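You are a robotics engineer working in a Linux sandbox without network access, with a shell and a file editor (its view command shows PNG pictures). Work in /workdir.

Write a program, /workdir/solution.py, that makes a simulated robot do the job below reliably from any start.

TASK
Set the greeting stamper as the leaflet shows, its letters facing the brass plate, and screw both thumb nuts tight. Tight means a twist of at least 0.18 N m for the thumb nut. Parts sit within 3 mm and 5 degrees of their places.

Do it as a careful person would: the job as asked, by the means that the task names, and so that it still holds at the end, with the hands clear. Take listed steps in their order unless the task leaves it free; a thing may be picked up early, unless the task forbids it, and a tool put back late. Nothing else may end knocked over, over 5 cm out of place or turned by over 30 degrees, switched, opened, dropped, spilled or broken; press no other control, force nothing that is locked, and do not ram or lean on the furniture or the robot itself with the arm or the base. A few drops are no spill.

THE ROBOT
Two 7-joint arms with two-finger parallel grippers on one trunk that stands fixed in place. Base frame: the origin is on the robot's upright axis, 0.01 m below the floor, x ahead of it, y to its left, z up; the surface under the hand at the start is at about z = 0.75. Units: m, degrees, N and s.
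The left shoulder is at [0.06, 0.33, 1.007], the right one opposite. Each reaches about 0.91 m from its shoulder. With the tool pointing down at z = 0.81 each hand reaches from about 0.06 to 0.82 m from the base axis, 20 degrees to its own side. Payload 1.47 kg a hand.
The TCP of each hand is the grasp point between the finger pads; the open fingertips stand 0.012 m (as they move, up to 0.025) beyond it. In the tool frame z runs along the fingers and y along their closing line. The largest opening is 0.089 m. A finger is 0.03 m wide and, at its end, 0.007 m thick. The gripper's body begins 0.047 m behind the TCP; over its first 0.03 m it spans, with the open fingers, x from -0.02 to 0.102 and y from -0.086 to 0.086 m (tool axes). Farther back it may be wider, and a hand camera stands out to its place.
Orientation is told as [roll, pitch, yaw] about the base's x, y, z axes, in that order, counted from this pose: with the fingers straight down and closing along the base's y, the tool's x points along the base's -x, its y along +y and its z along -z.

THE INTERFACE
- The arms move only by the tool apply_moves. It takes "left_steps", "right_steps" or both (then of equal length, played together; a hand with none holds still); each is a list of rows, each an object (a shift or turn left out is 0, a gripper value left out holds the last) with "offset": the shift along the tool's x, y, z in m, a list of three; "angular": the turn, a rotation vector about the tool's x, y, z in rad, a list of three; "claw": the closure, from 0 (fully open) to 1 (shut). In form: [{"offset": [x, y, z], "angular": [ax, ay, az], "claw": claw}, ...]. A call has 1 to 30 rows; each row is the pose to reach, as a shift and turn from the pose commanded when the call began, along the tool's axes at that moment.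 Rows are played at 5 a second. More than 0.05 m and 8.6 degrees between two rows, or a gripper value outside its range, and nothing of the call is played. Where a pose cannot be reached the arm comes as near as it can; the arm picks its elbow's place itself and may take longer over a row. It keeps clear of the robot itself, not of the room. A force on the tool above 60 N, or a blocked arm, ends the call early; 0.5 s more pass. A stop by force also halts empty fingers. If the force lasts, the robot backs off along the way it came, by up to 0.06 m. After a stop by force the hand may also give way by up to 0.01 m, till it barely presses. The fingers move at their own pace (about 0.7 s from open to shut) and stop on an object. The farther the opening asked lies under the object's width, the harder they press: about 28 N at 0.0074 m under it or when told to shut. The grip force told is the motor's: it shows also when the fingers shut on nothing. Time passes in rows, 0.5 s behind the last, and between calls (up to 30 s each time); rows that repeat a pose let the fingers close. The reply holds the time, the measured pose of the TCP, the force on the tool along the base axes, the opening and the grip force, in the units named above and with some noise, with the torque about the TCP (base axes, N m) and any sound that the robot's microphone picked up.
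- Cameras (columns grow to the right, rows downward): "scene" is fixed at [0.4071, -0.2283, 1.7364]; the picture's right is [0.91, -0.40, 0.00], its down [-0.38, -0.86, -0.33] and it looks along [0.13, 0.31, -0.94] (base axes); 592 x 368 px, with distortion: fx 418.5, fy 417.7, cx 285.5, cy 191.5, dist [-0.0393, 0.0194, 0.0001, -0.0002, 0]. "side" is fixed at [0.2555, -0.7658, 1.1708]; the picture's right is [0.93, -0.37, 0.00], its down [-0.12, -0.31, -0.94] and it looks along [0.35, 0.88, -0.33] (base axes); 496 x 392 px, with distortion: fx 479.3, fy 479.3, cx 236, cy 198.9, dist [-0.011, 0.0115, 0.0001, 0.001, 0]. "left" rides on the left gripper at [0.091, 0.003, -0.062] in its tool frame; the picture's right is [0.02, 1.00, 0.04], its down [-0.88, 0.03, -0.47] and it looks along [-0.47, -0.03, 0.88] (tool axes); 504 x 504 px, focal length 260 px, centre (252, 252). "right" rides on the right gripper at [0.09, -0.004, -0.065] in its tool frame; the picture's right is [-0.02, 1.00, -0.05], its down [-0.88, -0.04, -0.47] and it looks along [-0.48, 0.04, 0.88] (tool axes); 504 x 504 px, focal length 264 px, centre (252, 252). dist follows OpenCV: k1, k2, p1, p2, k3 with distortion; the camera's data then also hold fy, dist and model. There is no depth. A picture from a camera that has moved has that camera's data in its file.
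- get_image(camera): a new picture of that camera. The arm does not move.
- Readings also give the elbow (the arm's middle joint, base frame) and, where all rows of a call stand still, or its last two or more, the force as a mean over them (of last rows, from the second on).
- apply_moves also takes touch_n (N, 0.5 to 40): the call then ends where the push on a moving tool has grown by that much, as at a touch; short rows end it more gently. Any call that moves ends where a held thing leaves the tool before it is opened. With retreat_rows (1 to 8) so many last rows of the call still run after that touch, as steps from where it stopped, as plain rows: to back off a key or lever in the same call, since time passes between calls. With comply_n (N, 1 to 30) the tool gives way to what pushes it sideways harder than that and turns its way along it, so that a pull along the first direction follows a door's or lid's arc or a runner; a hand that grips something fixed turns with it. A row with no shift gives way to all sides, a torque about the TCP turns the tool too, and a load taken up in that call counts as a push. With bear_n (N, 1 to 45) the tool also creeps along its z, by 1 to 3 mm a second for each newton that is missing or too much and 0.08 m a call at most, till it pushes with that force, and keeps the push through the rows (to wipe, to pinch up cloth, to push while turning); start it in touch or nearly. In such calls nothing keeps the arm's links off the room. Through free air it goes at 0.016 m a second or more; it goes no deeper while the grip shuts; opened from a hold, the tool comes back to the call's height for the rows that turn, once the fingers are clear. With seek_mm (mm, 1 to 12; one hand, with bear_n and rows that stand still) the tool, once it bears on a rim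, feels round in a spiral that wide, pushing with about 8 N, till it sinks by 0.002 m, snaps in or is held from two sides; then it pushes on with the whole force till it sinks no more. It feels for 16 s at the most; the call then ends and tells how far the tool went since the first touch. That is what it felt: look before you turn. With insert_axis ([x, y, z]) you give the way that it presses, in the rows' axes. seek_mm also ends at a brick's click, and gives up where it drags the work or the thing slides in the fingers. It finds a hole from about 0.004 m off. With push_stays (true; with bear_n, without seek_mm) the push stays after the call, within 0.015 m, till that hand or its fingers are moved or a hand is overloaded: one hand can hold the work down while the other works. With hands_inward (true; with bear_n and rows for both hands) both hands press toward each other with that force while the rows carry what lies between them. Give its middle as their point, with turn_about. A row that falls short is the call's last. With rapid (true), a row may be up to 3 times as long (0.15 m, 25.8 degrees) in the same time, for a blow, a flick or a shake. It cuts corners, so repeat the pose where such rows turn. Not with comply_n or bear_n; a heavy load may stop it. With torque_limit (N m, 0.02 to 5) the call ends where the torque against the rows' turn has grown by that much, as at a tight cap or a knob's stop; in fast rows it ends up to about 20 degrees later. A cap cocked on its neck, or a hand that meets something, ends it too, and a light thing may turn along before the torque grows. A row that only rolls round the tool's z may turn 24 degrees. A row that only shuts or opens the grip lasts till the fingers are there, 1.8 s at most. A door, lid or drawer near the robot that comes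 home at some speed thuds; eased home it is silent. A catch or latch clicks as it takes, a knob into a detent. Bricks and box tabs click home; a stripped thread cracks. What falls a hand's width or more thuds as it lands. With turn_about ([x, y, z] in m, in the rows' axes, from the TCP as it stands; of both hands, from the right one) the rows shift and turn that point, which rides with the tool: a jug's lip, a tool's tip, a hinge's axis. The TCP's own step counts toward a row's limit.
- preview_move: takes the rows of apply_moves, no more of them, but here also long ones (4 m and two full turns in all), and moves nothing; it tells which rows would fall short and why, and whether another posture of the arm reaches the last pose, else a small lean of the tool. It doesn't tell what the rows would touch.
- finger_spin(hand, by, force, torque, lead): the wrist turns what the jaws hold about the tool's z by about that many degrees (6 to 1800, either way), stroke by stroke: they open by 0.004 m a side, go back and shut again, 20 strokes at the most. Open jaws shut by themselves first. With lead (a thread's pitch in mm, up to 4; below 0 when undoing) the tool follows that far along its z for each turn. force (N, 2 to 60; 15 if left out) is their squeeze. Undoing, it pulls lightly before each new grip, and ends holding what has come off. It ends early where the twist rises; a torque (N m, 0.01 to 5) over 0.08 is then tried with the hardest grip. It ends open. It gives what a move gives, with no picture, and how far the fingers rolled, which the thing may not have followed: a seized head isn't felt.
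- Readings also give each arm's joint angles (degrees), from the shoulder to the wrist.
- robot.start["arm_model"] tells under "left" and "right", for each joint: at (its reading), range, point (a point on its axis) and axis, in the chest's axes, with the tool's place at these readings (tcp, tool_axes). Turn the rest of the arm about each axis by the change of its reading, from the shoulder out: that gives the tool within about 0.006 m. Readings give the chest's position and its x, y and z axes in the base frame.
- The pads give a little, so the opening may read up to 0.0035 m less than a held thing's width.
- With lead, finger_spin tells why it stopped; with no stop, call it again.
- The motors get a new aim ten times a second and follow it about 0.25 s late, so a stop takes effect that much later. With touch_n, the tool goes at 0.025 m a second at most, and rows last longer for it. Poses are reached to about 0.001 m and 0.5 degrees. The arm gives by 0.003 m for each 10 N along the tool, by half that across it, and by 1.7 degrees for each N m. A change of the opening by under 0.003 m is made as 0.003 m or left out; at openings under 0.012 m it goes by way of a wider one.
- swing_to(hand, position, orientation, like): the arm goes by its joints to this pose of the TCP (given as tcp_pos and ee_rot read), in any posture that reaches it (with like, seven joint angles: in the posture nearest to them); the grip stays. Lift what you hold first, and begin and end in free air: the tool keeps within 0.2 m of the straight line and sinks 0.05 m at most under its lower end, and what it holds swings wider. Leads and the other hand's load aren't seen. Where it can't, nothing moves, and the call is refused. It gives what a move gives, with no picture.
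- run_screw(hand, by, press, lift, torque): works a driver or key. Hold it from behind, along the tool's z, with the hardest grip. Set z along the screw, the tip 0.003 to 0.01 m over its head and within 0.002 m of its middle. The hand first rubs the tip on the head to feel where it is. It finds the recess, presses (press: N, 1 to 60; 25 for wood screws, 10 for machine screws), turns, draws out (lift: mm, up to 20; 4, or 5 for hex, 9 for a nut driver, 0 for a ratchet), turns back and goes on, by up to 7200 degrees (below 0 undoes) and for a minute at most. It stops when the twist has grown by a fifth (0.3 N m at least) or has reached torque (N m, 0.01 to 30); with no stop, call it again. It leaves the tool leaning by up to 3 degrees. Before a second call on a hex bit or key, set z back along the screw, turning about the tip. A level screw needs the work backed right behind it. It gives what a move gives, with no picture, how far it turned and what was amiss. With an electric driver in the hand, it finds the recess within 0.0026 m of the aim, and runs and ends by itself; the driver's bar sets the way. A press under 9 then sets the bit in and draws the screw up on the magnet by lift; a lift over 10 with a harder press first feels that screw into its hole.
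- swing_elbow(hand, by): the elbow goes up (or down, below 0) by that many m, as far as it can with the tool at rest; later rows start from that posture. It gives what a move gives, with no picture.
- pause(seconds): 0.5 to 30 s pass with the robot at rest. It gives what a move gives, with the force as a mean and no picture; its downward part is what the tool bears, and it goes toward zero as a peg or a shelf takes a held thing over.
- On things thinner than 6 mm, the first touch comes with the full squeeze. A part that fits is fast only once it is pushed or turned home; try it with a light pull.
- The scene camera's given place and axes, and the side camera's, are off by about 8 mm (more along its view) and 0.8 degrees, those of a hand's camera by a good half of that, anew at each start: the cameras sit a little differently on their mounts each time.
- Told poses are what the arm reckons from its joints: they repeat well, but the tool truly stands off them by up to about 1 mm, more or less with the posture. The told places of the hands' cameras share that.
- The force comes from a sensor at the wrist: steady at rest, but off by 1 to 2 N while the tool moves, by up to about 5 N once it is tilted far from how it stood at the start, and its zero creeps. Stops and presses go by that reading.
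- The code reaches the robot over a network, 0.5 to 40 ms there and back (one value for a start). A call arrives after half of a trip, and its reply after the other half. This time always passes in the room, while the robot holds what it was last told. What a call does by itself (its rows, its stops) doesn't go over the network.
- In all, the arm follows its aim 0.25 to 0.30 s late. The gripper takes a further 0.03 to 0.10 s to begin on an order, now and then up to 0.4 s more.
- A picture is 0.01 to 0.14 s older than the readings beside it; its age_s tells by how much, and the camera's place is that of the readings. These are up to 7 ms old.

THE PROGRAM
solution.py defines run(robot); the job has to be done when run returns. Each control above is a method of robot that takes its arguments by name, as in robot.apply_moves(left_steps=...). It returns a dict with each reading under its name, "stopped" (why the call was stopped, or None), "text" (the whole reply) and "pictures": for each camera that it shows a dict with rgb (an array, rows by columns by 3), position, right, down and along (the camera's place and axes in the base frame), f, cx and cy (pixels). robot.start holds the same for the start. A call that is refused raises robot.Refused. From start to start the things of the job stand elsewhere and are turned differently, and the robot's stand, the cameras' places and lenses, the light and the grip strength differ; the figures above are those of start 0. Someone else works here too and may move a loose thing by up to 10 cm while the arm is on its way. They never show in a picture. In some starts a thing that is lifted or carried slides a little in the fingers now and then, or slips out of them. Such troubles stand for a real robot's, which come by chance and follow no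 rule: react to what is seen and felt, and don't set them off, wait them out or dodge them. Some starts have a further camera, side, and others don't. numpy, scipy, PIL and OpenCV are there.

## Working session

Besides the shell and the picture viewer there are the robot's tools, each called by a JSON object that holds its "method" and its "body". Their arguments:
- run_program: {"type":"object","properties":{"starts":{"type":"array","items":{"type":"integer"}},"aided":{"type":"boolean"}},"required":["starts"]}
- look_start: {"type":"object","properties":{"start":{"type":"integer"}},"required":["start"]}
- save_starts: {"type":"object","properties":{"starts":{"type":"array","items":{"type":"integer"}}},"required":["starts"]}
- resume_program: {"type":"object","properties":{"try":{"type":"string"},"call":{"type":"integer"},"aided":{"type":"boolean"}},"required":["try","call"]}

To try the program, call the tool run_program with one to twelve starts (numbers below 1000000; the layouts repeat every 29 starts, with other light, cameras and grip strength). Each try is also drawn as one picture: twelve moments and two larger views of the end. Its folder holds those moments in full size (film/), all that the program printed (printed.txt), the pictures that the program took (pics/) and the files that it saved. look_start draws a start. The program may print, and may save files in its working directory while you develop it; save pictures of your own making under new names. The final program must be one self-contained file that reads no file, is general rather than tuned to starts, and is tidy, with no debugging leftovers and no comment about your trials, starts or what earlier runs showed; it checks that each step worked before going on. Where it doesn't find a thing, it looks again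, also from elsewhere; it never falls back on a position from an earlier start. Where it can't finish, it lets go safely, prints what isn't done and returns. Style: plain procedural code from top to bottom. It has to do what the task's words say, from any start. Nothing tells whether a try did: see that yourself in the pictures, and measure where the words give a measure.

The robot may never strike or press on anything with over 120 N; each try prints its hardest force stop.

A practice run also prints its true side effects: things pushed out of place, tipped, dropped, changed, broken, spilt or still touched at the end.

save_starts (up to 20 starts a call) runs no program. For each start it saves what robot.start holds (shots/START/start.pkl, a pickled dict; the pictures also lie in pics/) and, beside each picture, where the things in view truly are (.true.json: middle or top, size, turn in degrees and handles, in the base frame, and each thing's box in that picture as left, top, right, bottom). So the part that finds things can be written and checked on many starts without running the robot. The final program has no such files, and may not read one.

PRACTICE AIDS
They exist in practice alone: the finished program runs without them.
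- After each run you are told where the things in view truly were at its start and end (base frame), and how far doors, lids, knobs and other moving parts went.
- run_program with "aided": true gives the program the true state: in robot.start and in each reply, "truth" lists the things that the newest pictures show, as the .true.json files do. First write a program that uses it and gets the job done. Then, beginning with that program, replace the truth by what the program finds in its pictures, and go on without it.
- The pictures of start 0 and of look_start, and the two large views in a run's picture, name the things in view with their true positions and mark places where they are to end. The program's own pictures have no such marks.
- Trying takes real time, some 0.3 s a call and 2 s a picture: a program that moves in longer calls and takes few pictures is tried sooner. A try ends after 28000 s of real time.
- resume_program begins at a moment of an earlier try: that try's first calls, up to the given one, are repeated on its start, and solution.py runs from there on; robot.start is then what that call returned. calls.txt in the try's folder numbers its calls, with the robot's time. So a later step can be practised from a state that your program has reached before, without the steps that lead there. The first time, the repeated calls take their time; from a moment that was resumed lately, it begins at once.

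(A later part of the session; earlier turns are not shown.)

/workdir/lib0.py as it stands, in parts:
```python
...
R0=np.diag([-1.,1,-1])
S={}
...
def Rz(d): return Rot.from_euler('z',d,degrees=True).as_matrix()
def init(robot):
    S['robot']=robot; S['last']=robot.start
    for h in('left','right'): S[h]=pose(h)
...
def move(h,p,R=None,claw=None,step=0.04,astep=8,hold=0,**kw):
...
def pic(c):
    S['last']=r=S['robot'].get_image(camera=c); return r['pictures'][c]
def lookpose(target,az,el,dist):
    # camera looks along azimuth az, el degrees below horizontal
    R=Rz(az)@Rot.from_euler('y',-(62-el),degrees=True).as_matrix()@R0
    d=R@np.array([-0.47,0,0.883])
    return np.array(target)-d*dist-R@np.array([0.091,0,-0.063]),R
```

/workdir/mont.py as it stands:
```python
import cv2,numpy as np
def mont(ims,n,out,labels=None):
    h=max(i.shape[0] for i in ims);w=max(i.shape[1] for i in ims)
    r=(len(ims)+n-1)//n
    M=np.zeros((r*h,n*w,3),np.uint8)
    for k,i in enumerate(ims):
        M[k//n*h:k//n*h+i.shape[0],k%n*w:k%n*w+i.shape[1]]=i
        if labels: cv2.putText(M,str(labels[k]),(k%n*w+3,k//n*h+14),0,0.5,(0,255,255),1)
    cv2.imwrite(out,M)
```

View /workdir/v/a.png

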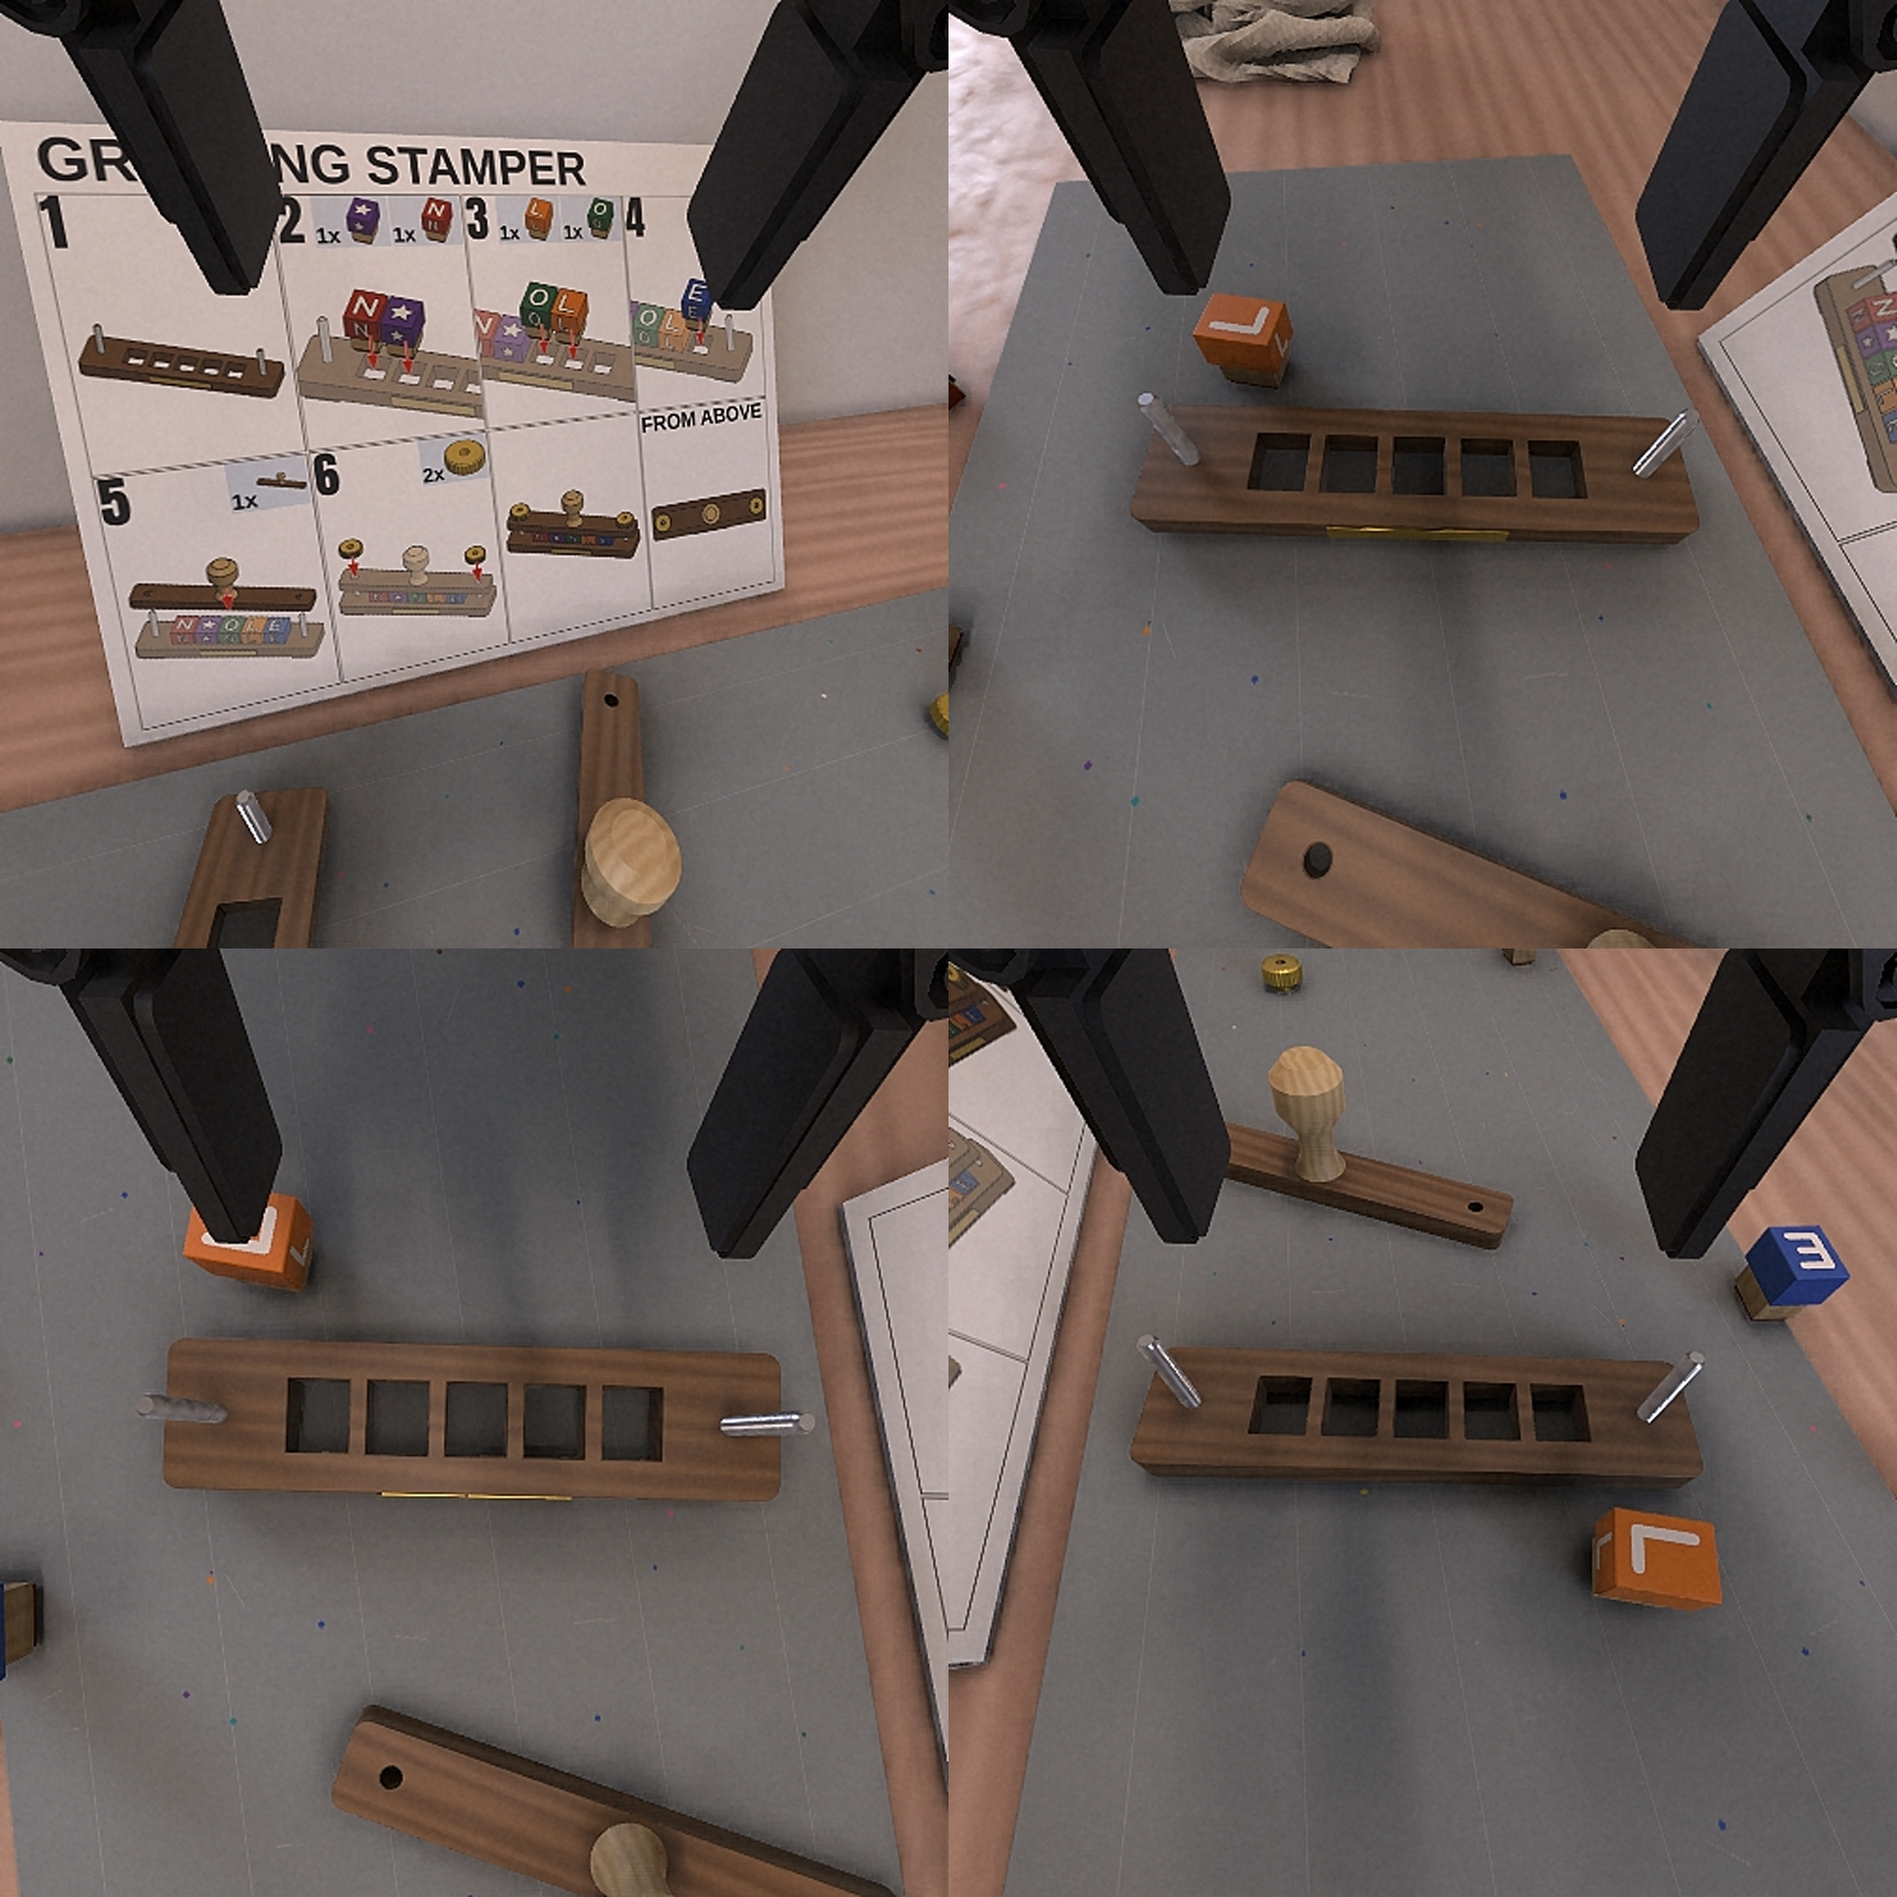

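View /workdir/v/b.png

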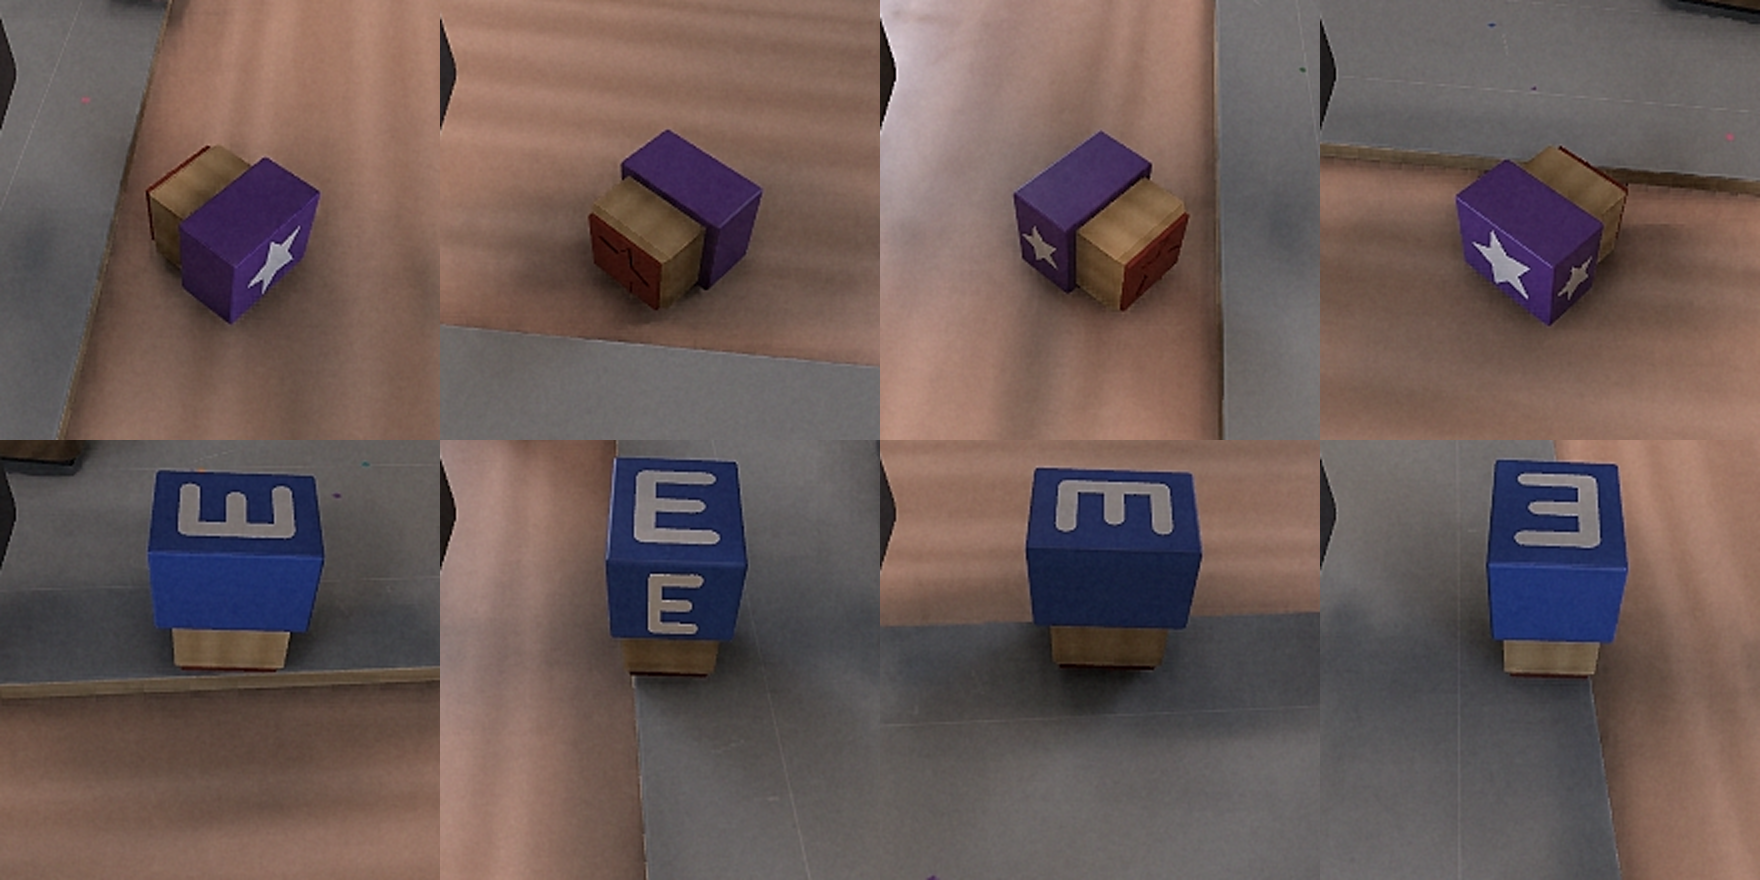

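View /workdir/runs/003_start0/film.png

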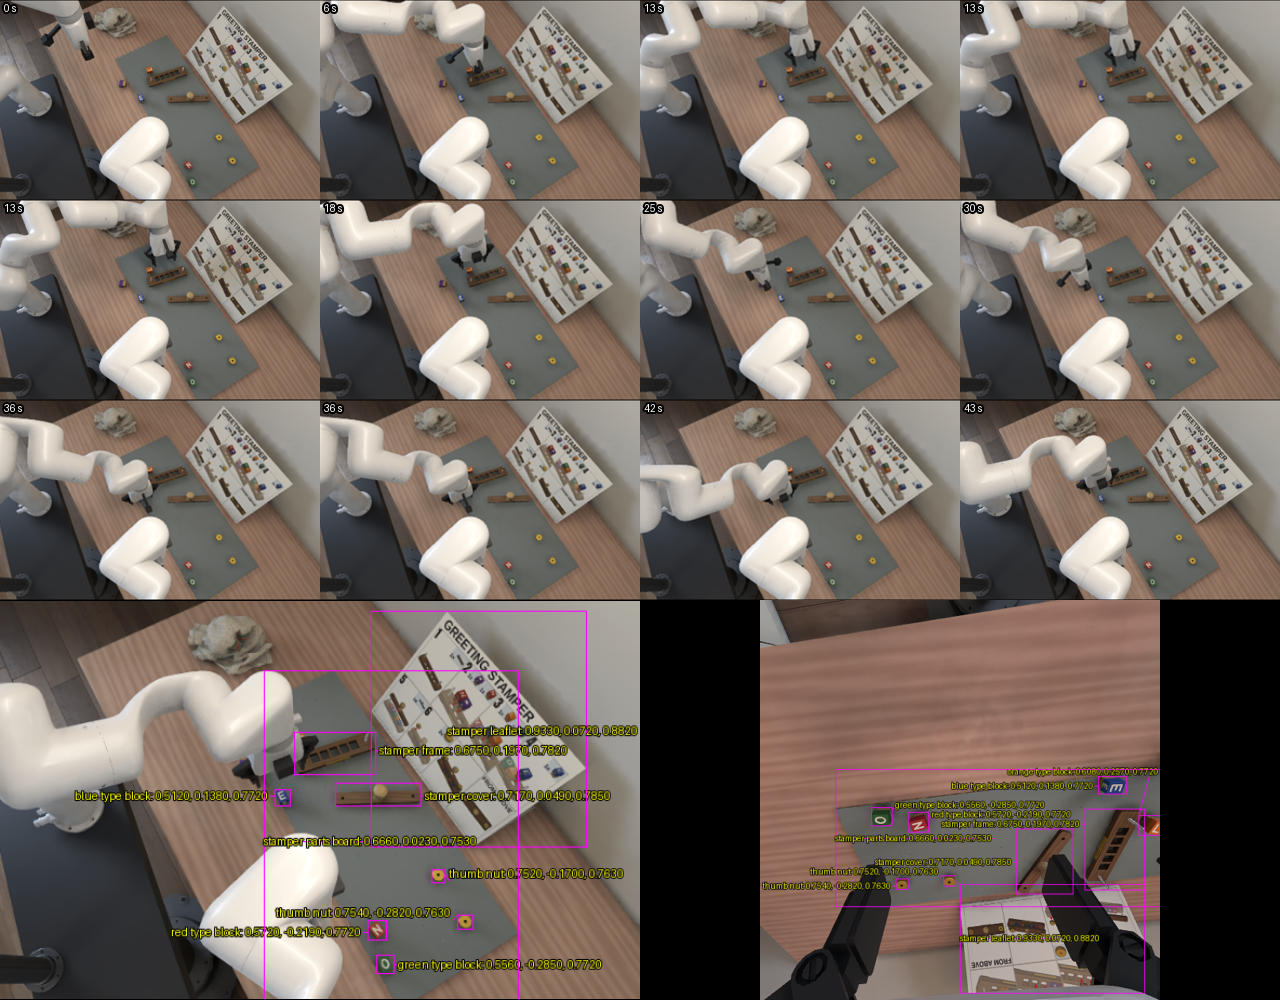

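```bash
cd /workdir; cat lib0.py > solution.py; cat >> solution.py <<'E'
D=[]
def snap(h,tag):
    p=pic(h); r=S['last']
    D.append(dict(tag=tag,h=h,pic=p,r={k:v for k,v in r.items() if k not in('pictures','text')}))
def yawto(h,p,y0,y1):
    n=int(abs(y1-y0)//120)+1
    p0=S[h][0]
    for k in range(1,n+1): move(h,p0+(np.array(p)-p0)*k/n,Rz(y0+(y1-y0)*k/n)@R0,hold=2*(k==n))
def run(robot):
    init(robot)
    T={t['name']:t for t in robot.start['truth']}
    f=np.array(T['stamper frame']['centre']); z0=T['stamper frame']['foot_top_z'][0]
    for h,sg in(('left',1),('right',-1)): move(h,[0.40,sg*0.40,1.0],Rz(sg*30)@R0)
    for h,sg in(('left',1),('right',-1)):
        sh=np.array([0.06,0.33*sg]); d=f[:2]-sh; al=np.degrees(np.arctan2(d[1],d[0]))
        c=sh+d*min(1,0.69/np.linalg.norm(d))
        y=sg*30
        p=[c[0],c[1],z0+0.12]
        for k,rho in enumerate((20,85,150,215,280,340)):
            yawto(h,p,y,al+sg*rho); y=al+sg*rho; snap(h,'spin')
            if k==0:
                for cl in (0.33,0.66,1.0):
                    move(h,p,claw=cl,hold=5); snap(h,'claw')
                move(h,p,claw=0.0,hold=6)
        p=[c[0],c[1],z0+0.18]
        for rho in (300,180,60):
            yawto(h,p,y,al+sg*rho); y=al+sg*rho; snap(h,'spin2')
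        for ax,an in (('x',22),('x',-22),('y',-22)):
            R=Rz(al)@Rot.from_euler(ax,an,degrees=True).as_matrix()@Rz(y-al)@R0
            move(h,np.array([c[0]-0.02,c[1],z0+0.13]),R,hold=2); snap(h,'tilt')
        move(h,[c[0]-0.05,c[1],z0+0.25],Rz(al+sg*20)@R0)
        move(h,*lookpose([f[0]+0.25,f[1]*0.5,0.86],al+sg*20,40,0.36),claw=1.0,hold=3); snap(h,'leaf')
        print([t for t in S['last']['truth'] if 'leaf' in t['name'] or 'board' in t['name']])
        move(h,[0.40,sg*0.40,1.0],Rz(sg*30)@R0,claw=0.0)
    pickle.dump(D,open('data.pkl','wb'))
E
```

```text
(no output)
```

{"method": "run_program", "body": {"starts": [1,2,6,8,13,17,25,28], "aided": true}}

```text
start 1: the program ran to its end; ended at 109 s after 75 calls; force stops 0; side effects: none; picture: runs/004_start1/film.png
truly, at the start (base frame, m): stamper frame middle [0.664, 0.001, 0.777], turned -84.0 degrees; red type block middle [0.585, -0.204, 0.767], turned -136.0 degrees; purple type block middle [0.571, 0.253, 0.767], turned 103.0 degrees; green type block middle [0.742, 0.311, 0.767], turned -160.0 degrees; orange type block middle [0.635, -0.293, 0.767], turned 172.0 degrees; blue type block middle [0.486, 0.154, 0.761], turned -80.0 degrees; stamper cover middle [0.767, 0.069, 0.78], turned 102.0 degrees; thumb nut middle [0.822, -0.127, 0.758], turned 142.0 degrees; thumb nut middle [0.662, -0.195, 0.758], turned -100.0 degrees; stamper parts board middle [0.702, 0.027, 0.749], turned -86.0 degrees
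truly, at the end (base frame, m): stamper frame middle [0.664, 0.001, 0.777], turned -84.0 degrees; red type block middle [0.585, -0.204, 0.767], turned -136.0 degrees; purple type block middle [0.571, 0.253, 0.767], turned 103.0 degrees; green type block middle [0.742, 0.311, 0.767], turned -160.0 degrees; orange type block middle [0.635, -0.293, 0.767], turned 172.0 degrees; blue type block middle [0.486, 0.154, 0.761], turned -80.0 degrees; stamper cover middle [0.767, 0.069, 0.78], turned 102.0 degrees; thumb nut middle [0.822, -0.127, 0.758], turned 142.0 degrees; thumb nut middle [0.662, -0.195, 0.758], turned -100.0 degrees; painted t-shirt middle [0.617, 0.594, 0.778], its own corners (two of the hem, then the upper outer ends) [[0.696, 0.604, 0.747], [0.625, 0.59, 0.747], [0.561, 0.688, 0.747], [0.677, 0.521, 0.747]], the middle of its top edge [0.532, 0.61, 0.751], 20% lying open
[{'name': 'stamper leaflet', 'centre': [0.961, 0.079, 0.878], 'size': [0.42, 0.193, 0.265], 'yaw': -86.0, 'tilt': 0, 'foot_top_z': [0.746, 1.011]}, {'name': 'stamper parts board', 'centre': [0.702, 0.027, 0.749], 'size': [0.769, 0.294, 0.006], 'yaw': -86.0, 'tilt': 0, 'foot_top_z': [0.746, 0.751]}]
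[{'name': 'stamper parts board', 'centre': [0.702, 0.027, 0.749], 'size': [0.769, 0.294, 0.006], 'yaw': -86.0, 'tilt': 0, 'foot_top_z': [0.746, 0.751]}, {'name': 'stamper leaflet', 'centre': [0.961, 0.079, 0.878], 'size': [0.42, 0.193, 0.265], 'yaw': -86.0, 'tilt': 0, 'foot_top_z': [0.746, 1.011]}]

start 2: the program ran to its end; ended at 106 s after 74 calls; force stops 0; side effects: none; picture: runs/004_start2/film.png
truly, at the start (base frame, m): stamper frame middle [0.674, 0.053, 0.776], turned 84.0 degrees; red type block middle [0.619, 0.148, 0.766], turned 133.0 degrees; orange type block middle [0.496, -0.372, 0.766], turned 53.0 degrees; green type block middle [0.555, -0.145, 0.766], turned -158.0 degrees; purple type block middle [0.56, -0.068, 0.766], turned -129.0 degrees; blue type block middle [0.545, 0.119, 0.766], turned -152.0 degrees; stamper cover middle [0.771, 0.083, 0.78], turned 98.0 degrees; thumb nut middle [0.627, -0.14, 0.757], turned 12.0 degrees; thumb nut middle [0.72, -0.316, 0.757], turned -153.0 degrees; stamper parts board middle [0.659, -0.072, 0.747], turned -95.0 degrees
truly, at the end (base frame, m): stamper frame middle [0.674, 0.053, 0.776], turned 84.0 degrees; red type block middle [0.619, 0.148, 0.766], turned 133.0 degrees; orange type block middle [0.496, -0.372, 0.766], turned 53.0 degrees; green type block middle [0.555, -0.145, 0.766], turned -158.0 degrees; purple type block middle [0.56, -0.068, 0.766], turned -129.0 degrees; blue type block middle [0.545, 0.119, 0.766], turned -152.0 degrees; stamper cover middle [0.771, 0.083, 0.78], turned 98.0 degrees; thumb nut middle [0.627, -0.14, 0.757], turned 12.0 degrees; thumb nut middle [0.72, -0.316, 0.757], turned -153.0 degrees; painted t-shirt middle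 [0.666, 0.5, 0.776], its own corners (two of the hem, then the upper outer ends) [[0.746, 0.498, 0.746], [0.673, 0.496, 0.746], [0.626, 0.603, 0.745], [0.714, 0.419, 0.745]], the middle of its top edge [0.585, 0.53, 0.749], 20% lying open
[{'name': 'stamper leaflet', 'centre': [0.926, -0.095, 0.877], 'size': [0.42, 0.193, 0.265], 'yaw': -95.0, 'tilt': 0, 'foot_top_z': [0.744, 1.01]}, {'name': 'stamper parts board', 'centre': [0.659, -0.072, 0.747], 'size': [0.791, 0.306, 0.006], 'yaw': -95.0, 'tilt': 0, 'foot_top_z': [0.744, 0.75]}]
STOP None clock: 102.2
left_tcp_pos: [0.3999, 0.3999, 0.9999]
left_ee_rot: [0.3, -0.2, 29.9]
left_force: [-0.2, -0.7, -0.4]
left_moment: [0.11, -0.02, 0.0]
left_width: 0.0888
left_finger_force: 0.0
left_joint angles: [-3.7, -25.4, -6.6, 135.8, -3.3, 69.4, -158.6]
left_elbow: [-0.019, 0.331, 1.2941]
right_tcp_
[{'name': 'stamper parts board', 'centre': [0.659, -0.072, 0.747], 'size': [0.791, 0.306, 0.006], 'yaw': -95.0, 'tilt': 0, 'foot_top_z': [0.744, 0.75]}, {'name': 'stamper leaflet', 'centre': [0.926, -0.095, 0.877], 'size': [0.42, 0.193, 0.265], 'yaw': -95.0, 'tilt': 0, 'foot_top_z': [0.744, 1.01]}]

start 6: the program ran to its end; ended at 104 s after 75 calls; force stops 0; side effects: none; picture: runs/004_start6/film.png
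truly, at the start (base frame, m): stamper frame middle [0.583, 0.095, 0.768], turned 76.0 degrees; red type block middle [0.374, -0.105, 0.752], turned -59.0 degrees; orange type block middle [0.528, -0.039, 0.758], turned -6.0 degrees; green type block middle [0.484, 0.046, 0.758], turned -75.0 degrees; purple type block middle [0.624, 0.256, 0.758], turned 109.0 degrees; blue type block middle [0.483, -0.098, 0.758], turned -83.0 degrees; stamper cover middle [0.681, 0.032, 0.771], turned -69.0 degrees; thumb nut middle [0.667, -0.115, 0.749], turned -46.0 degrees; thumb nut middle [0.569, -0.316, 0.749], turned -128.0 degrees; stamper parts board middle [0.622, 0.008, 0.739], turned -92.0 degrees
truly, at the end (base frame, m): stamper frame middle [0.583, 0.095, 0.768], turned 76.0 degrees; red type block middle [0.374, -0.105, 0.752], turned -59.0 degrees; orange type block middle [0.528, -0.039, 0.758], turned -6.0 degrees; green type block middle [0.484, 0.046, 0.758], turned -75.0 degrees; purple type block middle [0.624, 0.256, 0.758], turned 109.0 degrees; blue type block middle [0.483, -0.098, 0.758], turned -83.0 degrees; stamper cover middle [0.681, 0.032, 0.771], turned -69.0 degrees; thumb nut middle [0.667, -0.115, 0.749], turned -46.0 degrees; thumb nut middle [0.569, -0.316, 0.749], turned -128.0 degrees; painted t-shirt middle [0.599, 0.58, 0.768], its own corners (two of the hem, then the upper outer ends) [[0.678, 0.582, 0.738], [0.605, 0.576, 0.738], [0.553, 0.68, 0.737], [0.651, 0.501, 0.737]], the middle of its top edge [0.516, 0.605, 0.741], 20% lying open
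[{'name': 'stamper parts board', 'centre': [0.622, 0.008, 0.739], 'size': [0.74, 0.294, 0.006], 'yaw': -92.0, 'tilt': 0, 'foot_top_z': [0.736, 0.742]}, {'name': 'stamper leaflet', 'centre': [0.889, -0.001, 0.869], 'size': [0.42, 0.193, 0.265], 'yaw': -92.0, 'tilt': 0, 'foot_top_z': [0.736, 1.002]}]
[{'name': 'stamper leaflet', 'centre': [0.889, -0.001, 0.869], 'size': [0.42, 0.193, 0.265], 'yaw': -92.0, 'tilt': 0, 'foot_top_z': [0.736, 1.002]}, {'name': 'stamper parts board', 'centre': [0.622, 0.008, 0.739], 'size': [0.74, 0.294, 0.006], 'yaw': -92.0, 'tilt': 0, 'foot_top_z': [0.736, 0.742]}]

start 8: the program ran to its end; ended at 107 s after 76 calls; force stops 0; side effects: none; picture: runs/004_start8/film.png
truly, at the start (base frame, m): stamper frame middle [0.621, 0.031, 0.774], turned 76.0 degrees; red type block middle [0.424, -0.209, 0.758], turned 123.0 degrees; orange type block middle [0.565, 0.21, 0.764], turned -153.0 degrees; green type block middle [0.543, -0.314, 0.764], turned -129.0 degrees; purple type block middle [0.564, 0.13, 0.764], turned -138.0 degrees; blue type block middle [0.65, 0.243, 0.764], turned 128.0 degrees; stamper cover middle [0.774, 0.139, 0.777], turned 77.0 degrees; thumb nut middle [0.673, -0.163, 0.754], turned -73.0 degrees; thumb nut middle [0.627, -0.365, 0.754], turned 101.0 degrees; stamper parts board middle [0.665, -0.018, 0.745], turned -95.0 degrees; painted t-shirt middle [0.666, 0.554, 0.774], its own corners (two of the hem, then the upper outer ends) [[0.746, 0.553, 0.743], [0.673, 0.55, 0.743], [0.625, 0.657, 0.743], [0.715, 0.474, 0.743]], the middle of its top edge [0.585, 0.583, 0.747], 20% lying open
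truly, at the end (base frame, m): stamper frame middle [0.621, 0.031, 0.774], turned 76.0 degrees; red type block middle [0.424, -0.209, 0.758], turned 123.0 degrees; orange type block middle [0.565, 0.21, 0.764], turned -153.0 degrees; green type block middle [0.543, -0.314, 0.764], turned -129.0 degrees; purple type block middle [0.564, 0.13, 0.764], turned -138.0 degrees; blue type block middle [0.65, 0.243, 0.764], turned 128.0 degrees; stamper cover middle [0.774, 0.139, 0.777], turned 77.0 degrees; thumb nut middle [0.673, -0.163, 0.754], turned -73.0 degrees; thumb nut middle [0.627, -0.365, 0.754], turned 101.0 degrees; painted t-shirt middle [0.666, 0.554, 0.774], its own corners (two of the hem, then the upper outer ends) [[0.746, 0.553, 0.743], [0.673, 0.55, 0.743], [0.625, 0.657, 0.743], [0.715, 0.474, 0.743]], the middle of its top edge [0.585, 0.583, 0.747], 20% lying open
[{'name': 'stamper parts board', 'centre': [0.665, -0.018, 0.745], 'size': [0.783, 0.307, 0.006], 'yaw': -95.0, 'tilt': 0, 'foot_top_z': [0.742, 0.748]}, {'name': 'stamper leaflet', 'centre': [0.931, -0.039, 0.874], 'size': [0.42, 0.193, 0.265], 'yaw': -95.0, 'tilt': 0, 'foot_top_z': [0.742, 1.007]}]
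[{'name': 'stamper parts board', 'centre': [0.665, -0.018, 0.745], 'size': [0.783, 0.307, 0.006], 'yaw': -95.0, 'tilt': 0, 'foot_top_z': [0.742, 0.748]}, {'name': 'stamper leaflet', 'centre': [0.931, -0.039, 0.874], 'size': [0.42, 0.193, 0.265], 'yaw': -95.0, 'tilt': 0, 'foot_top_z': [0.742, 1.007]}]

start 13: the program ran to its end; ended at 105 s after 76 calls; force stops 0; side effects: none; picture: runs/004_start13/film.png
truly, at the start (base frame, m): stamper frame middle [0.603, -0.024, 0.772], turned 73.0 degrees; red type block middle [0.701, 0.205, 0.761], turned 60.0 degrees; blue type block middle [0.553, 0.25, 0.761], turned 128.0 degrees; green type block middle [0.491, -0.053, 0.761], turned -32.0 degrees; orange type block middle [0.461, -0.27, 0.761], turned -121.0 degrees; purple type block middle [0.522, -0.121, 0.761], turned 14.0 degrees; stamper cover middle [0.766, 0.162, 0.775], turned -100.0 degrees; thumb nut middle [0.746, -0.159, 0.752], turned -145.0 degrees; thumb nut middle [0.648, -0.286, 0.752], turned -101.0 degrees; stamper parts board middle [0.629, 0.0, 0.742], turned -96.0 degrees
truly, at the end (base frame, m): stamper frame middle [0.603, -0.024, 0.772], turned 73.0 degrees; red type block middle [0.701, 0.205, 0.761], turned 60.0 degrees; blue type block middle [0.553, 0.25, 0.761], turned 128.0 degrees; green type block middle [0.491, -0.053, 0.761], turned -32.0 degrees; orange type block middle [0.461, -0.27, 0.761], turned -121.0 degrees; purple type block middle [0.522, -0.121, 0.761], turned 14.0 degrees; stamper cover middle [0.766, 0.162, 0.775], turned -100.0 degrees; thumb nut middle [0.746, -0.159, 0.752], turned -145.0 degrees; thumb nut middle [0.648, -0.286, 0.752], turned -101.0 degrees; painted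 t-shirt middle [0.655, 0.575, 0.771], its own corners (two of the hem, then the upper outer ends) [[0.734, 0.572, 0.741], [0.662, 0.57, 0.741], [0.615, 0.677, 0.741], [0.703, 0.493, 0.741]], the middle of its top edge [0.574, 0.604, 0.745], 20% lying open
[{'name': 'stamper leaflet', 'centre': [0.901, -0.054, 0.872], 'size': [0.42, 0.193, 0.265], 'yaw': -96.0, 'tilt': 0, 'foot_top_z': [0.74, 1.005]}, {'name': 'stamper parts board', 'centre': [0.629, 0.0, 0.742], 'size': [0.759, 0.303, 0.006], 'yaw': -96.0, 'tilt': 0, 'foot_top_z': [0.74, 0.745]}]
[{'name': 'stamper leaflet', 'centre': [0.901, -0.054, 0.872], 'size': [0.42, 0.193, 0.265], 'yaw': -96.0, 'tilt': 0, 'foot_top_z': [0.74, 1.005]}, {'name': 'stamper parts board', 'centre': [0.629, 0.0, 0.742], 'size': [0.759, 0.303, 0.006], 'yaw': -96.0, 'tilt': 0, 'foot_top_z': [0.74, 0.745]}]

start 17: the program ran to its end; ended at 105 s after 76 calls; force stops 0; side effects: none; picture: runs/004_start17/film.png
truly, at the start (base frame, m): stamper frame middle [0.643, -0.04, 0.76], turned -93.0 degrees; red type block middle [0.558, 0.251, 0.751], turned -165.0 degrees; purple type block middle [0.509, -0.32, 0.751], turned 163.0 degrees; green type block middle [0.548, 0.067, 0.751], turned 173.0 degrees; blue type block middle [0.568, -0.149, 0.751], turned 179.0 degrees; orange type block middle [0.64, 0.187, 0.751], turned -39.0 degrees; stamper cover middle [0.778, 0.016, 0.763], turned -115.0 degrees; thumb nut middle [0.644, -0.185, 0.743], turned -86.0 degrees; thumb nut middle [0.685, -0.293, 0.743], turned -50.0 degrees; stamper parts board middle [0.673, -0.021, 0.734], turned -95.0 degrees
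truly, at the end (base frame, m): stamper frame middle [0.643, -0.04, 0.76], turned -93.0 degrees; red type block middle [0.558, 0.251, 0.751], turned -165.0 degrees; purple type block middle [0.509, -0.32, 0.751], turned 163.0 degrees; green type block middle [0.548, 0.067, 0.751], turned 173.0 degrees; blue type block middle [0.568, -0.149, 0.751], turned 179.0 degrees; orange type block middle [0.64, 0.187, 0.751], turned -39.0 degrees; stamper cover middle [0.778, 0.016, 0.763], turned -115.0 degrees; thumb nut middle [0.644, -0.185, 0.743], turned -86.0 degrees; thumb nut middle [0.685, -0.293, 0.743], turned -50.0 degrees; painted t-shirt middle [0.692, 0.571, 0.763], its own corners (two of the hem, then the upper outer ends) [[0.771, 0.568, 0.733], [0.698, 0.566, 0.732], [0.652, 0.673, 0.732], [0.739, 0.489, 0.732]], the middle of its top edge [0.611, 0.601, 0.736], 20% lying open
[{'name': 'stamper leaflet', 'centre': [0.947, -0.027, 0.864], 'size': [0.42, 0.193, 0.265], 'yaw': -95.0, 'tilt': 0, 'foot_top_z': [0.731, 0.996]}, {'name': 'stamper parts board', 'centre': [0.673, -0.021, 0.734], 'size': [0.758, 0.301, 0.006], 'yaw': -95.0, 'tilt': 0, 'foot_top_z': [0.731, 0.737]}]
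STOP None clock: 93.8
left_tcp_pos: [0.4006, 0.3995, 1.0001]
left_ee_rot: [0.0, -0.1, 30.0]
left_force: [0.0, 0.0, 0.0]
left_mean force: [-0.1, -0.06, 0.04]
left_moment: [0.01, -0.02, 0.0]
left_width: 0.0888
left_finger_force: 0.0
left_joint angles: [18.6, -28.1, -25.5, 135.3, -12.5, 70.8, -150.1]
left_elbow:
STOP None clock: 101.0
left_tcp_pos: [0.4005, 0.3997, 1.0]
left_ee_rot: [0.0, -0.1, 30.0]
left_force: [0.1, -0.1, 0.3]
left_moment: [0.03, 0.0, 0.0]
left_width: 0.0888
left_finger_force: 0.0
left_joint angles: [18.6, -28.1, -25.5, 135.4, -12.5, 70.8, -150.1]
left_elbow: [-0.0238, 0.382, 1.2879]
right_tcp_pos:
[{'name': 'stamper leaflet', 'centre': [0.947, -0.027, 0.864], 'size': [0.42, 0.193, 0.265], 'yaw': -95.0, 'tilt': 0, 'foot_top_z': [0.731, 0.996]}, {'name': 'stamper parts board', 'centre': [0.673, -0.021, 0.734], 'size': [0.758, 0.301, 0.006], 'yaw': -95.0, 'tilt': 0, 'foot_top_z': [0.731, 0.737]}]

start 25: the program ran to its end; ended at 99 s after 76 calls; force stops 0; side effects: none; picture: runs/004_start25/film.png
truly, at the start (base frame, m): stamper frame middle [0.641, -0.005, 0.768], turned -75.0 degrees; red type block middle [0.562, -0.274, 0.758], turned -12.0 degrees; orange type block middle [0.642, 0.262, 0.758], turned -133.0 degrees; green type block middle [0.534, -0.049, 0.758], turned -96.0 degrees; blue type block middle [0.509, 0.131, 0.755], turned -129.0 degrees; purple type block middle [0.553, 0.24, 0.758], turned -178.0 degrees; stamper cover middle [0.767, 0.149, 0.771], turned 96.0 degrees; thumb nut middle [0.714, -0.196, 0.749], turned 117.0 degrees; thumb nut middle [0.616, -0.303, 0.749], turned -177.0 degrees; stamper parts board middle [0.662, 0.004, 0.739], turned -94.0 degrees
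truly, at the end (base frame, m): stamper frame middle [0.641, -0.005, 0.768], turned -75.0 degrees; red type block middle [0.562, -0.274, 0.758], turned -12.0 degrees; orange type block middle [0.642, 0.262, 0.758], turned -133.0 degrees; green type block middle [0.534, -0.049, 0.758], turned -96.0 degrees; blue type block middle [0.509, 0.131, 0.755], turned -129.0 degrees; purple type block middle [0.553, 0.24, 0.758], turned -178.0 degrees; stamper cover middle [0.767, 0.149, 0.771], turned 96.0 degrees; thumb nut middle [0.714, -0.196, 0.749], turned 117.0 degrees; thumb nut middle [0.616, -0.303, 0.749], turned -177.0 degrees; painted t-shirt middle [0.663, 0.589, 0.768], its own corners (two of the hem, then the upper outer ends) [[0.742, 0.588, 0.738], [0.669, 0.585, 0.737], [0.621, 0.691, 0.737], [0.712, 0.508, 0.737]], the middle of its top edge [0.581, 0.617, 0.741], 20% lying open
2, 0.2999, 1.0909]
left hand out 
STOP None clock: 46.6
left_tcp_pos: [0.6925, 0.021, 1.0476]
left_ee_rot: [-0.1, -16.3, -9.6]
left_force: [0.0, -0.2, 0.1]
left_moment: [0.03, -0.01, 0.01]
left_width: 0.0
left_finger_force: 22.9
left_joint angles: [175.7, -63.1, -88.4, 52.6, -79.7, 94.7, -139.8]
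left_elbow: [0.3239, 0.2971, 1.1408]
left hand 
[{'name': 'stamper parts board', 'centre': [0.662, 0.004, 0.739], 'size': [0.75, 0.296, 0.006], 'yaw': -94.0, 'tilt': 0, 'foot_top_z': [0.736, 0.742]}, {'name': 'stamper leaflet', 'centre': [0.931, -0.003, 0.869], 'size': [0.42, 0.193, 0.265], 'yaw': -94.0, 'tilt': 0, 'foot_top_z': [0.736, 1.001]}]
STOP None clock: 78.6
left_tcp_pos: [0.4009, 0.4004, 0.999]
left_ee_rot: [-0.1, 0.0, 29.8]
left_force: [-0.1, 0.0, 0.2]
left_mean force: [-0.14, -0.16, 0.21]
left_moment: [0.01, -0.01, 0.0]
left_width: 0.0889
left_finger_force: 0.0
left_joint angles: [84.5, -79.6, -53.6, 129.2, -57.3, 109.6, -107.2]
left_elbo
STOP None clock: 88.1
left_tcp_pos: [0.4009, 0.4003, 0.999]
left_ee_rot: [-0.1, 0.0, 29.8]
left_force: [-0.3, -0.1, 0.3]
left_mean force: [-0.24, 0.01, 0.26]
left_moment: [0.02, -0.04, 0.0]
left_width: 0.0889
left_finger_force: 0.1
left_joint angles: [84.5, -79.6, -53.7, 129.2, -57.2, 109.6, -107.2]
left_elbo
STOP None clock: 90.1
left_tcp_pos: [0.4008, 0.4005, 0.999]
left_ee_rot: [-0.1, 0.0, 29.8]
left_force: [-0.3, 0.1, 0.3]
left_moment: [-0.01, -0.04, 0.0]
left_width: 0.0889
left_finger_force: 0.2
left_joint angles: [84.5, -79.6, -53.7, 129.2, -57.2, 109.6, -107.2]
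left_elbow: [0.075, 0.615, 1.0911]
right_tcp_p
STOP None clock: 94.9
left_tcp_pos: [0.4009, 0.4004, 0.999]
left_ee_rot: [-0.1, 0.0, 29.8]
left_force: [-0.4, 0.2, 0.3]
left_moment: [-0.01, -0.06, 0.0]
left_width: 0.0889
left_finger_force: 0.1
left_joint angles: [84.5, -79.5, -53.7, 129.2, -57.2, 109.6, -107.2]
left_elbow: [0.075, 0.615, 1.0911]
right_tcp_p
[{'name': 'stamper leaflet', 'centre': [0.931, -0.003, 0.869], 'size': [0.42, 0.193, 0.265], 'yaw': -94.0, 'tilt': 0, 'foot_top_z': [0.736, 1.001]}, {'name': 'stamper parts board', 'centre': [0.662, 0.004, 0.739], 'size': [0.75, 0.296, 0.006], 'yaw': -94.0, 'tilt': 0, 'foot_top_z': [0.736, 0.742]}]
STOP None clock: 98.8
left_tcp_pos: [0.4011, 0.4004, 0.9991]
left_ee_rot: [-0.1, 0.0, 29.8]
left_force: [-0.3, 0.1, 0.3]
left_moment: [-0.01, -0.04, 0.0]
left_width: 0.0889
left_finger_force: 0.0
left_joint angles: [84.5, -79.5, -53.7, 129.2, -57.2, 109.5, -107.2]
left_elbow: [0.075, 0.615, 1.0911]
right_tcp_

start 28: the program ran to its end; ended at 109 s after 75 calls; force stops 0; side effects: none; picture: runs/004_start28/film.png
truly, at the start (base frame, m): stamper frame middle [0.636, 0.026, 0.765], turned -64.0 degrees; red type block middle [0.577, 0.152, 0.755], turned -19.0 degrees; purple type block middle [0.498, 0.242, 0.755], turned 45.0 degrees; blue type block middle [0.698, 0.322, 0.755], turned -27.0 degrees; orange type block middle [0.587, -0.293, 0.755], turned 140.0 degrees; green type block middle [0.555, -0.083, 0.755], turned 4.0 degrees; stamper cover middle [0.698, 0.067, 0.768], turned 108.0 degrees; thumb nut middle [0.754, -0.092, 0.746], turned 139.0 degrees; thumb nut middle [0.743, -0.236, 0.746], turned 46.0 degrees; stamper parts board middle [0.65, 0.025, 0.737], turned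 -85.0 degrees
truly, at the end (base frame, m): stamper frame middle [0.636, 0.026, 0.765], turned -64.0 degrees; red type block middle [0.577, 0.152, 0.755], turned -19.0 degrees; purple type block middle [0.498, 0.242, 0.755], turned 45.0 degrees; blue type block middle [0.698, 0.322, 0.755], turned -27.0 degrees; orange type block middle [0.587, -0.293, 0.755], turned 140.0 degrees; green type block middle [0.555, -0.083, 0.755], turned 4.0 degrees; stamper cover middle [0.698, 0.067, 0.768], turned 108.0 degrees; thumb nut middle [0.754, -0.092, 0.746], turned 139.0 degrees; thumb nut middle [0.743, -0.236, 0.746], turned 46.0 degrees; painted t-shirt middle [0.561, 0.573, 0.765], its own corners (two of the hem, then the upper outer ends) [[0.639, 0.586, 0.735], [0.568, 0.57, 0.735], [0.501, 0.665, 0.735], [0.624, 0.502, 0.735]], the middle of its top edge [0.475, 0.586, 0.739], 20% lying open
[{'name': 'stamper leaflet', 'centre': [0.927, 0.031, 0.866], 'size': [0.42, 0.193, 0.265], 'yaw': -82.0, 'tilt': 0, 'foot_top_z': [0.734, 0.999]}, {'name': 'stamper parts board', 'centre': [0.65, 0.025, 0.737], 'size': [0.793, 0.296, 0.006], 'yaw': -85.0, 'tilt': 0, 'foot_top_z': [0.734, 0.74]}]
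[{'name': 'stamper leaflet', 'centre': [0.927, 0.031, 0.866], 'size': [0.42, 0.193, 0.265], 'yaw': -82.0, 'tilt': 0, 'foot_top_z': [0.734, 0.999]}, {'name': 'stamper parts board', 'centre': [0.65, 0.025, 0.737], 'size': [0.793, 0.296, 0.006], 'yaw': -85.0, 'tilt': 0, 'foot_top_z': [0.734, 0.74]}]
```

```bash
cd /workdir; ls runs/004_start25; grep -n "hand out" -A0 runs/004_start25/printed.txt | head; python3 -c "
import pickle
for s in (25,6):
  D=pickle.load(open(f'runs/004_start{s}/data.pkl','rb'))
  for d in D:
    h=d['h'];r=d['r']
    if d['tag']!='claw' and (h=='left' or s==25): print(s,h[0],d['tag'],r[h+'_tcp_pos'],r[h+'_ee_rot'],[round(x) for x in r[h+'_joint angles']])
print([d['r'][d['h']+'_width'] for d in D[:6]])
from mont import *
D=pickle.load(open(f'runs/004_start6/data.pkl','rb'))
ims=[cv2.resize(((d['pic']['rgb'][290:,:,::-1]/255.)**0.6*255).astype('uint8'),None,fx=1.6,fy=1.6,interpolation=cv2.INTER_CUBIC) for d in D[:4]]
mont(ims,2,'v/a.png')
"
```

```text
calls.txt
data.pkl
film
film.png
pics
printed.txt
solution.py
40:left hand out 
--
60:left hand out Traceback (most recent call last):
  File "<string>", line 7, in <module>
    if d['tag']!='claw' and (h=='left' or s==25): print(s,h[0],d['tag'],r[h+'_tcp_pos'],r[h+'_ee_rot'],[round(x) for x in r[h+'_joint angles']])
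                                                                        ~^^^^^^^^^^^^^^
KeyError: 'left_tcp_pos'
```

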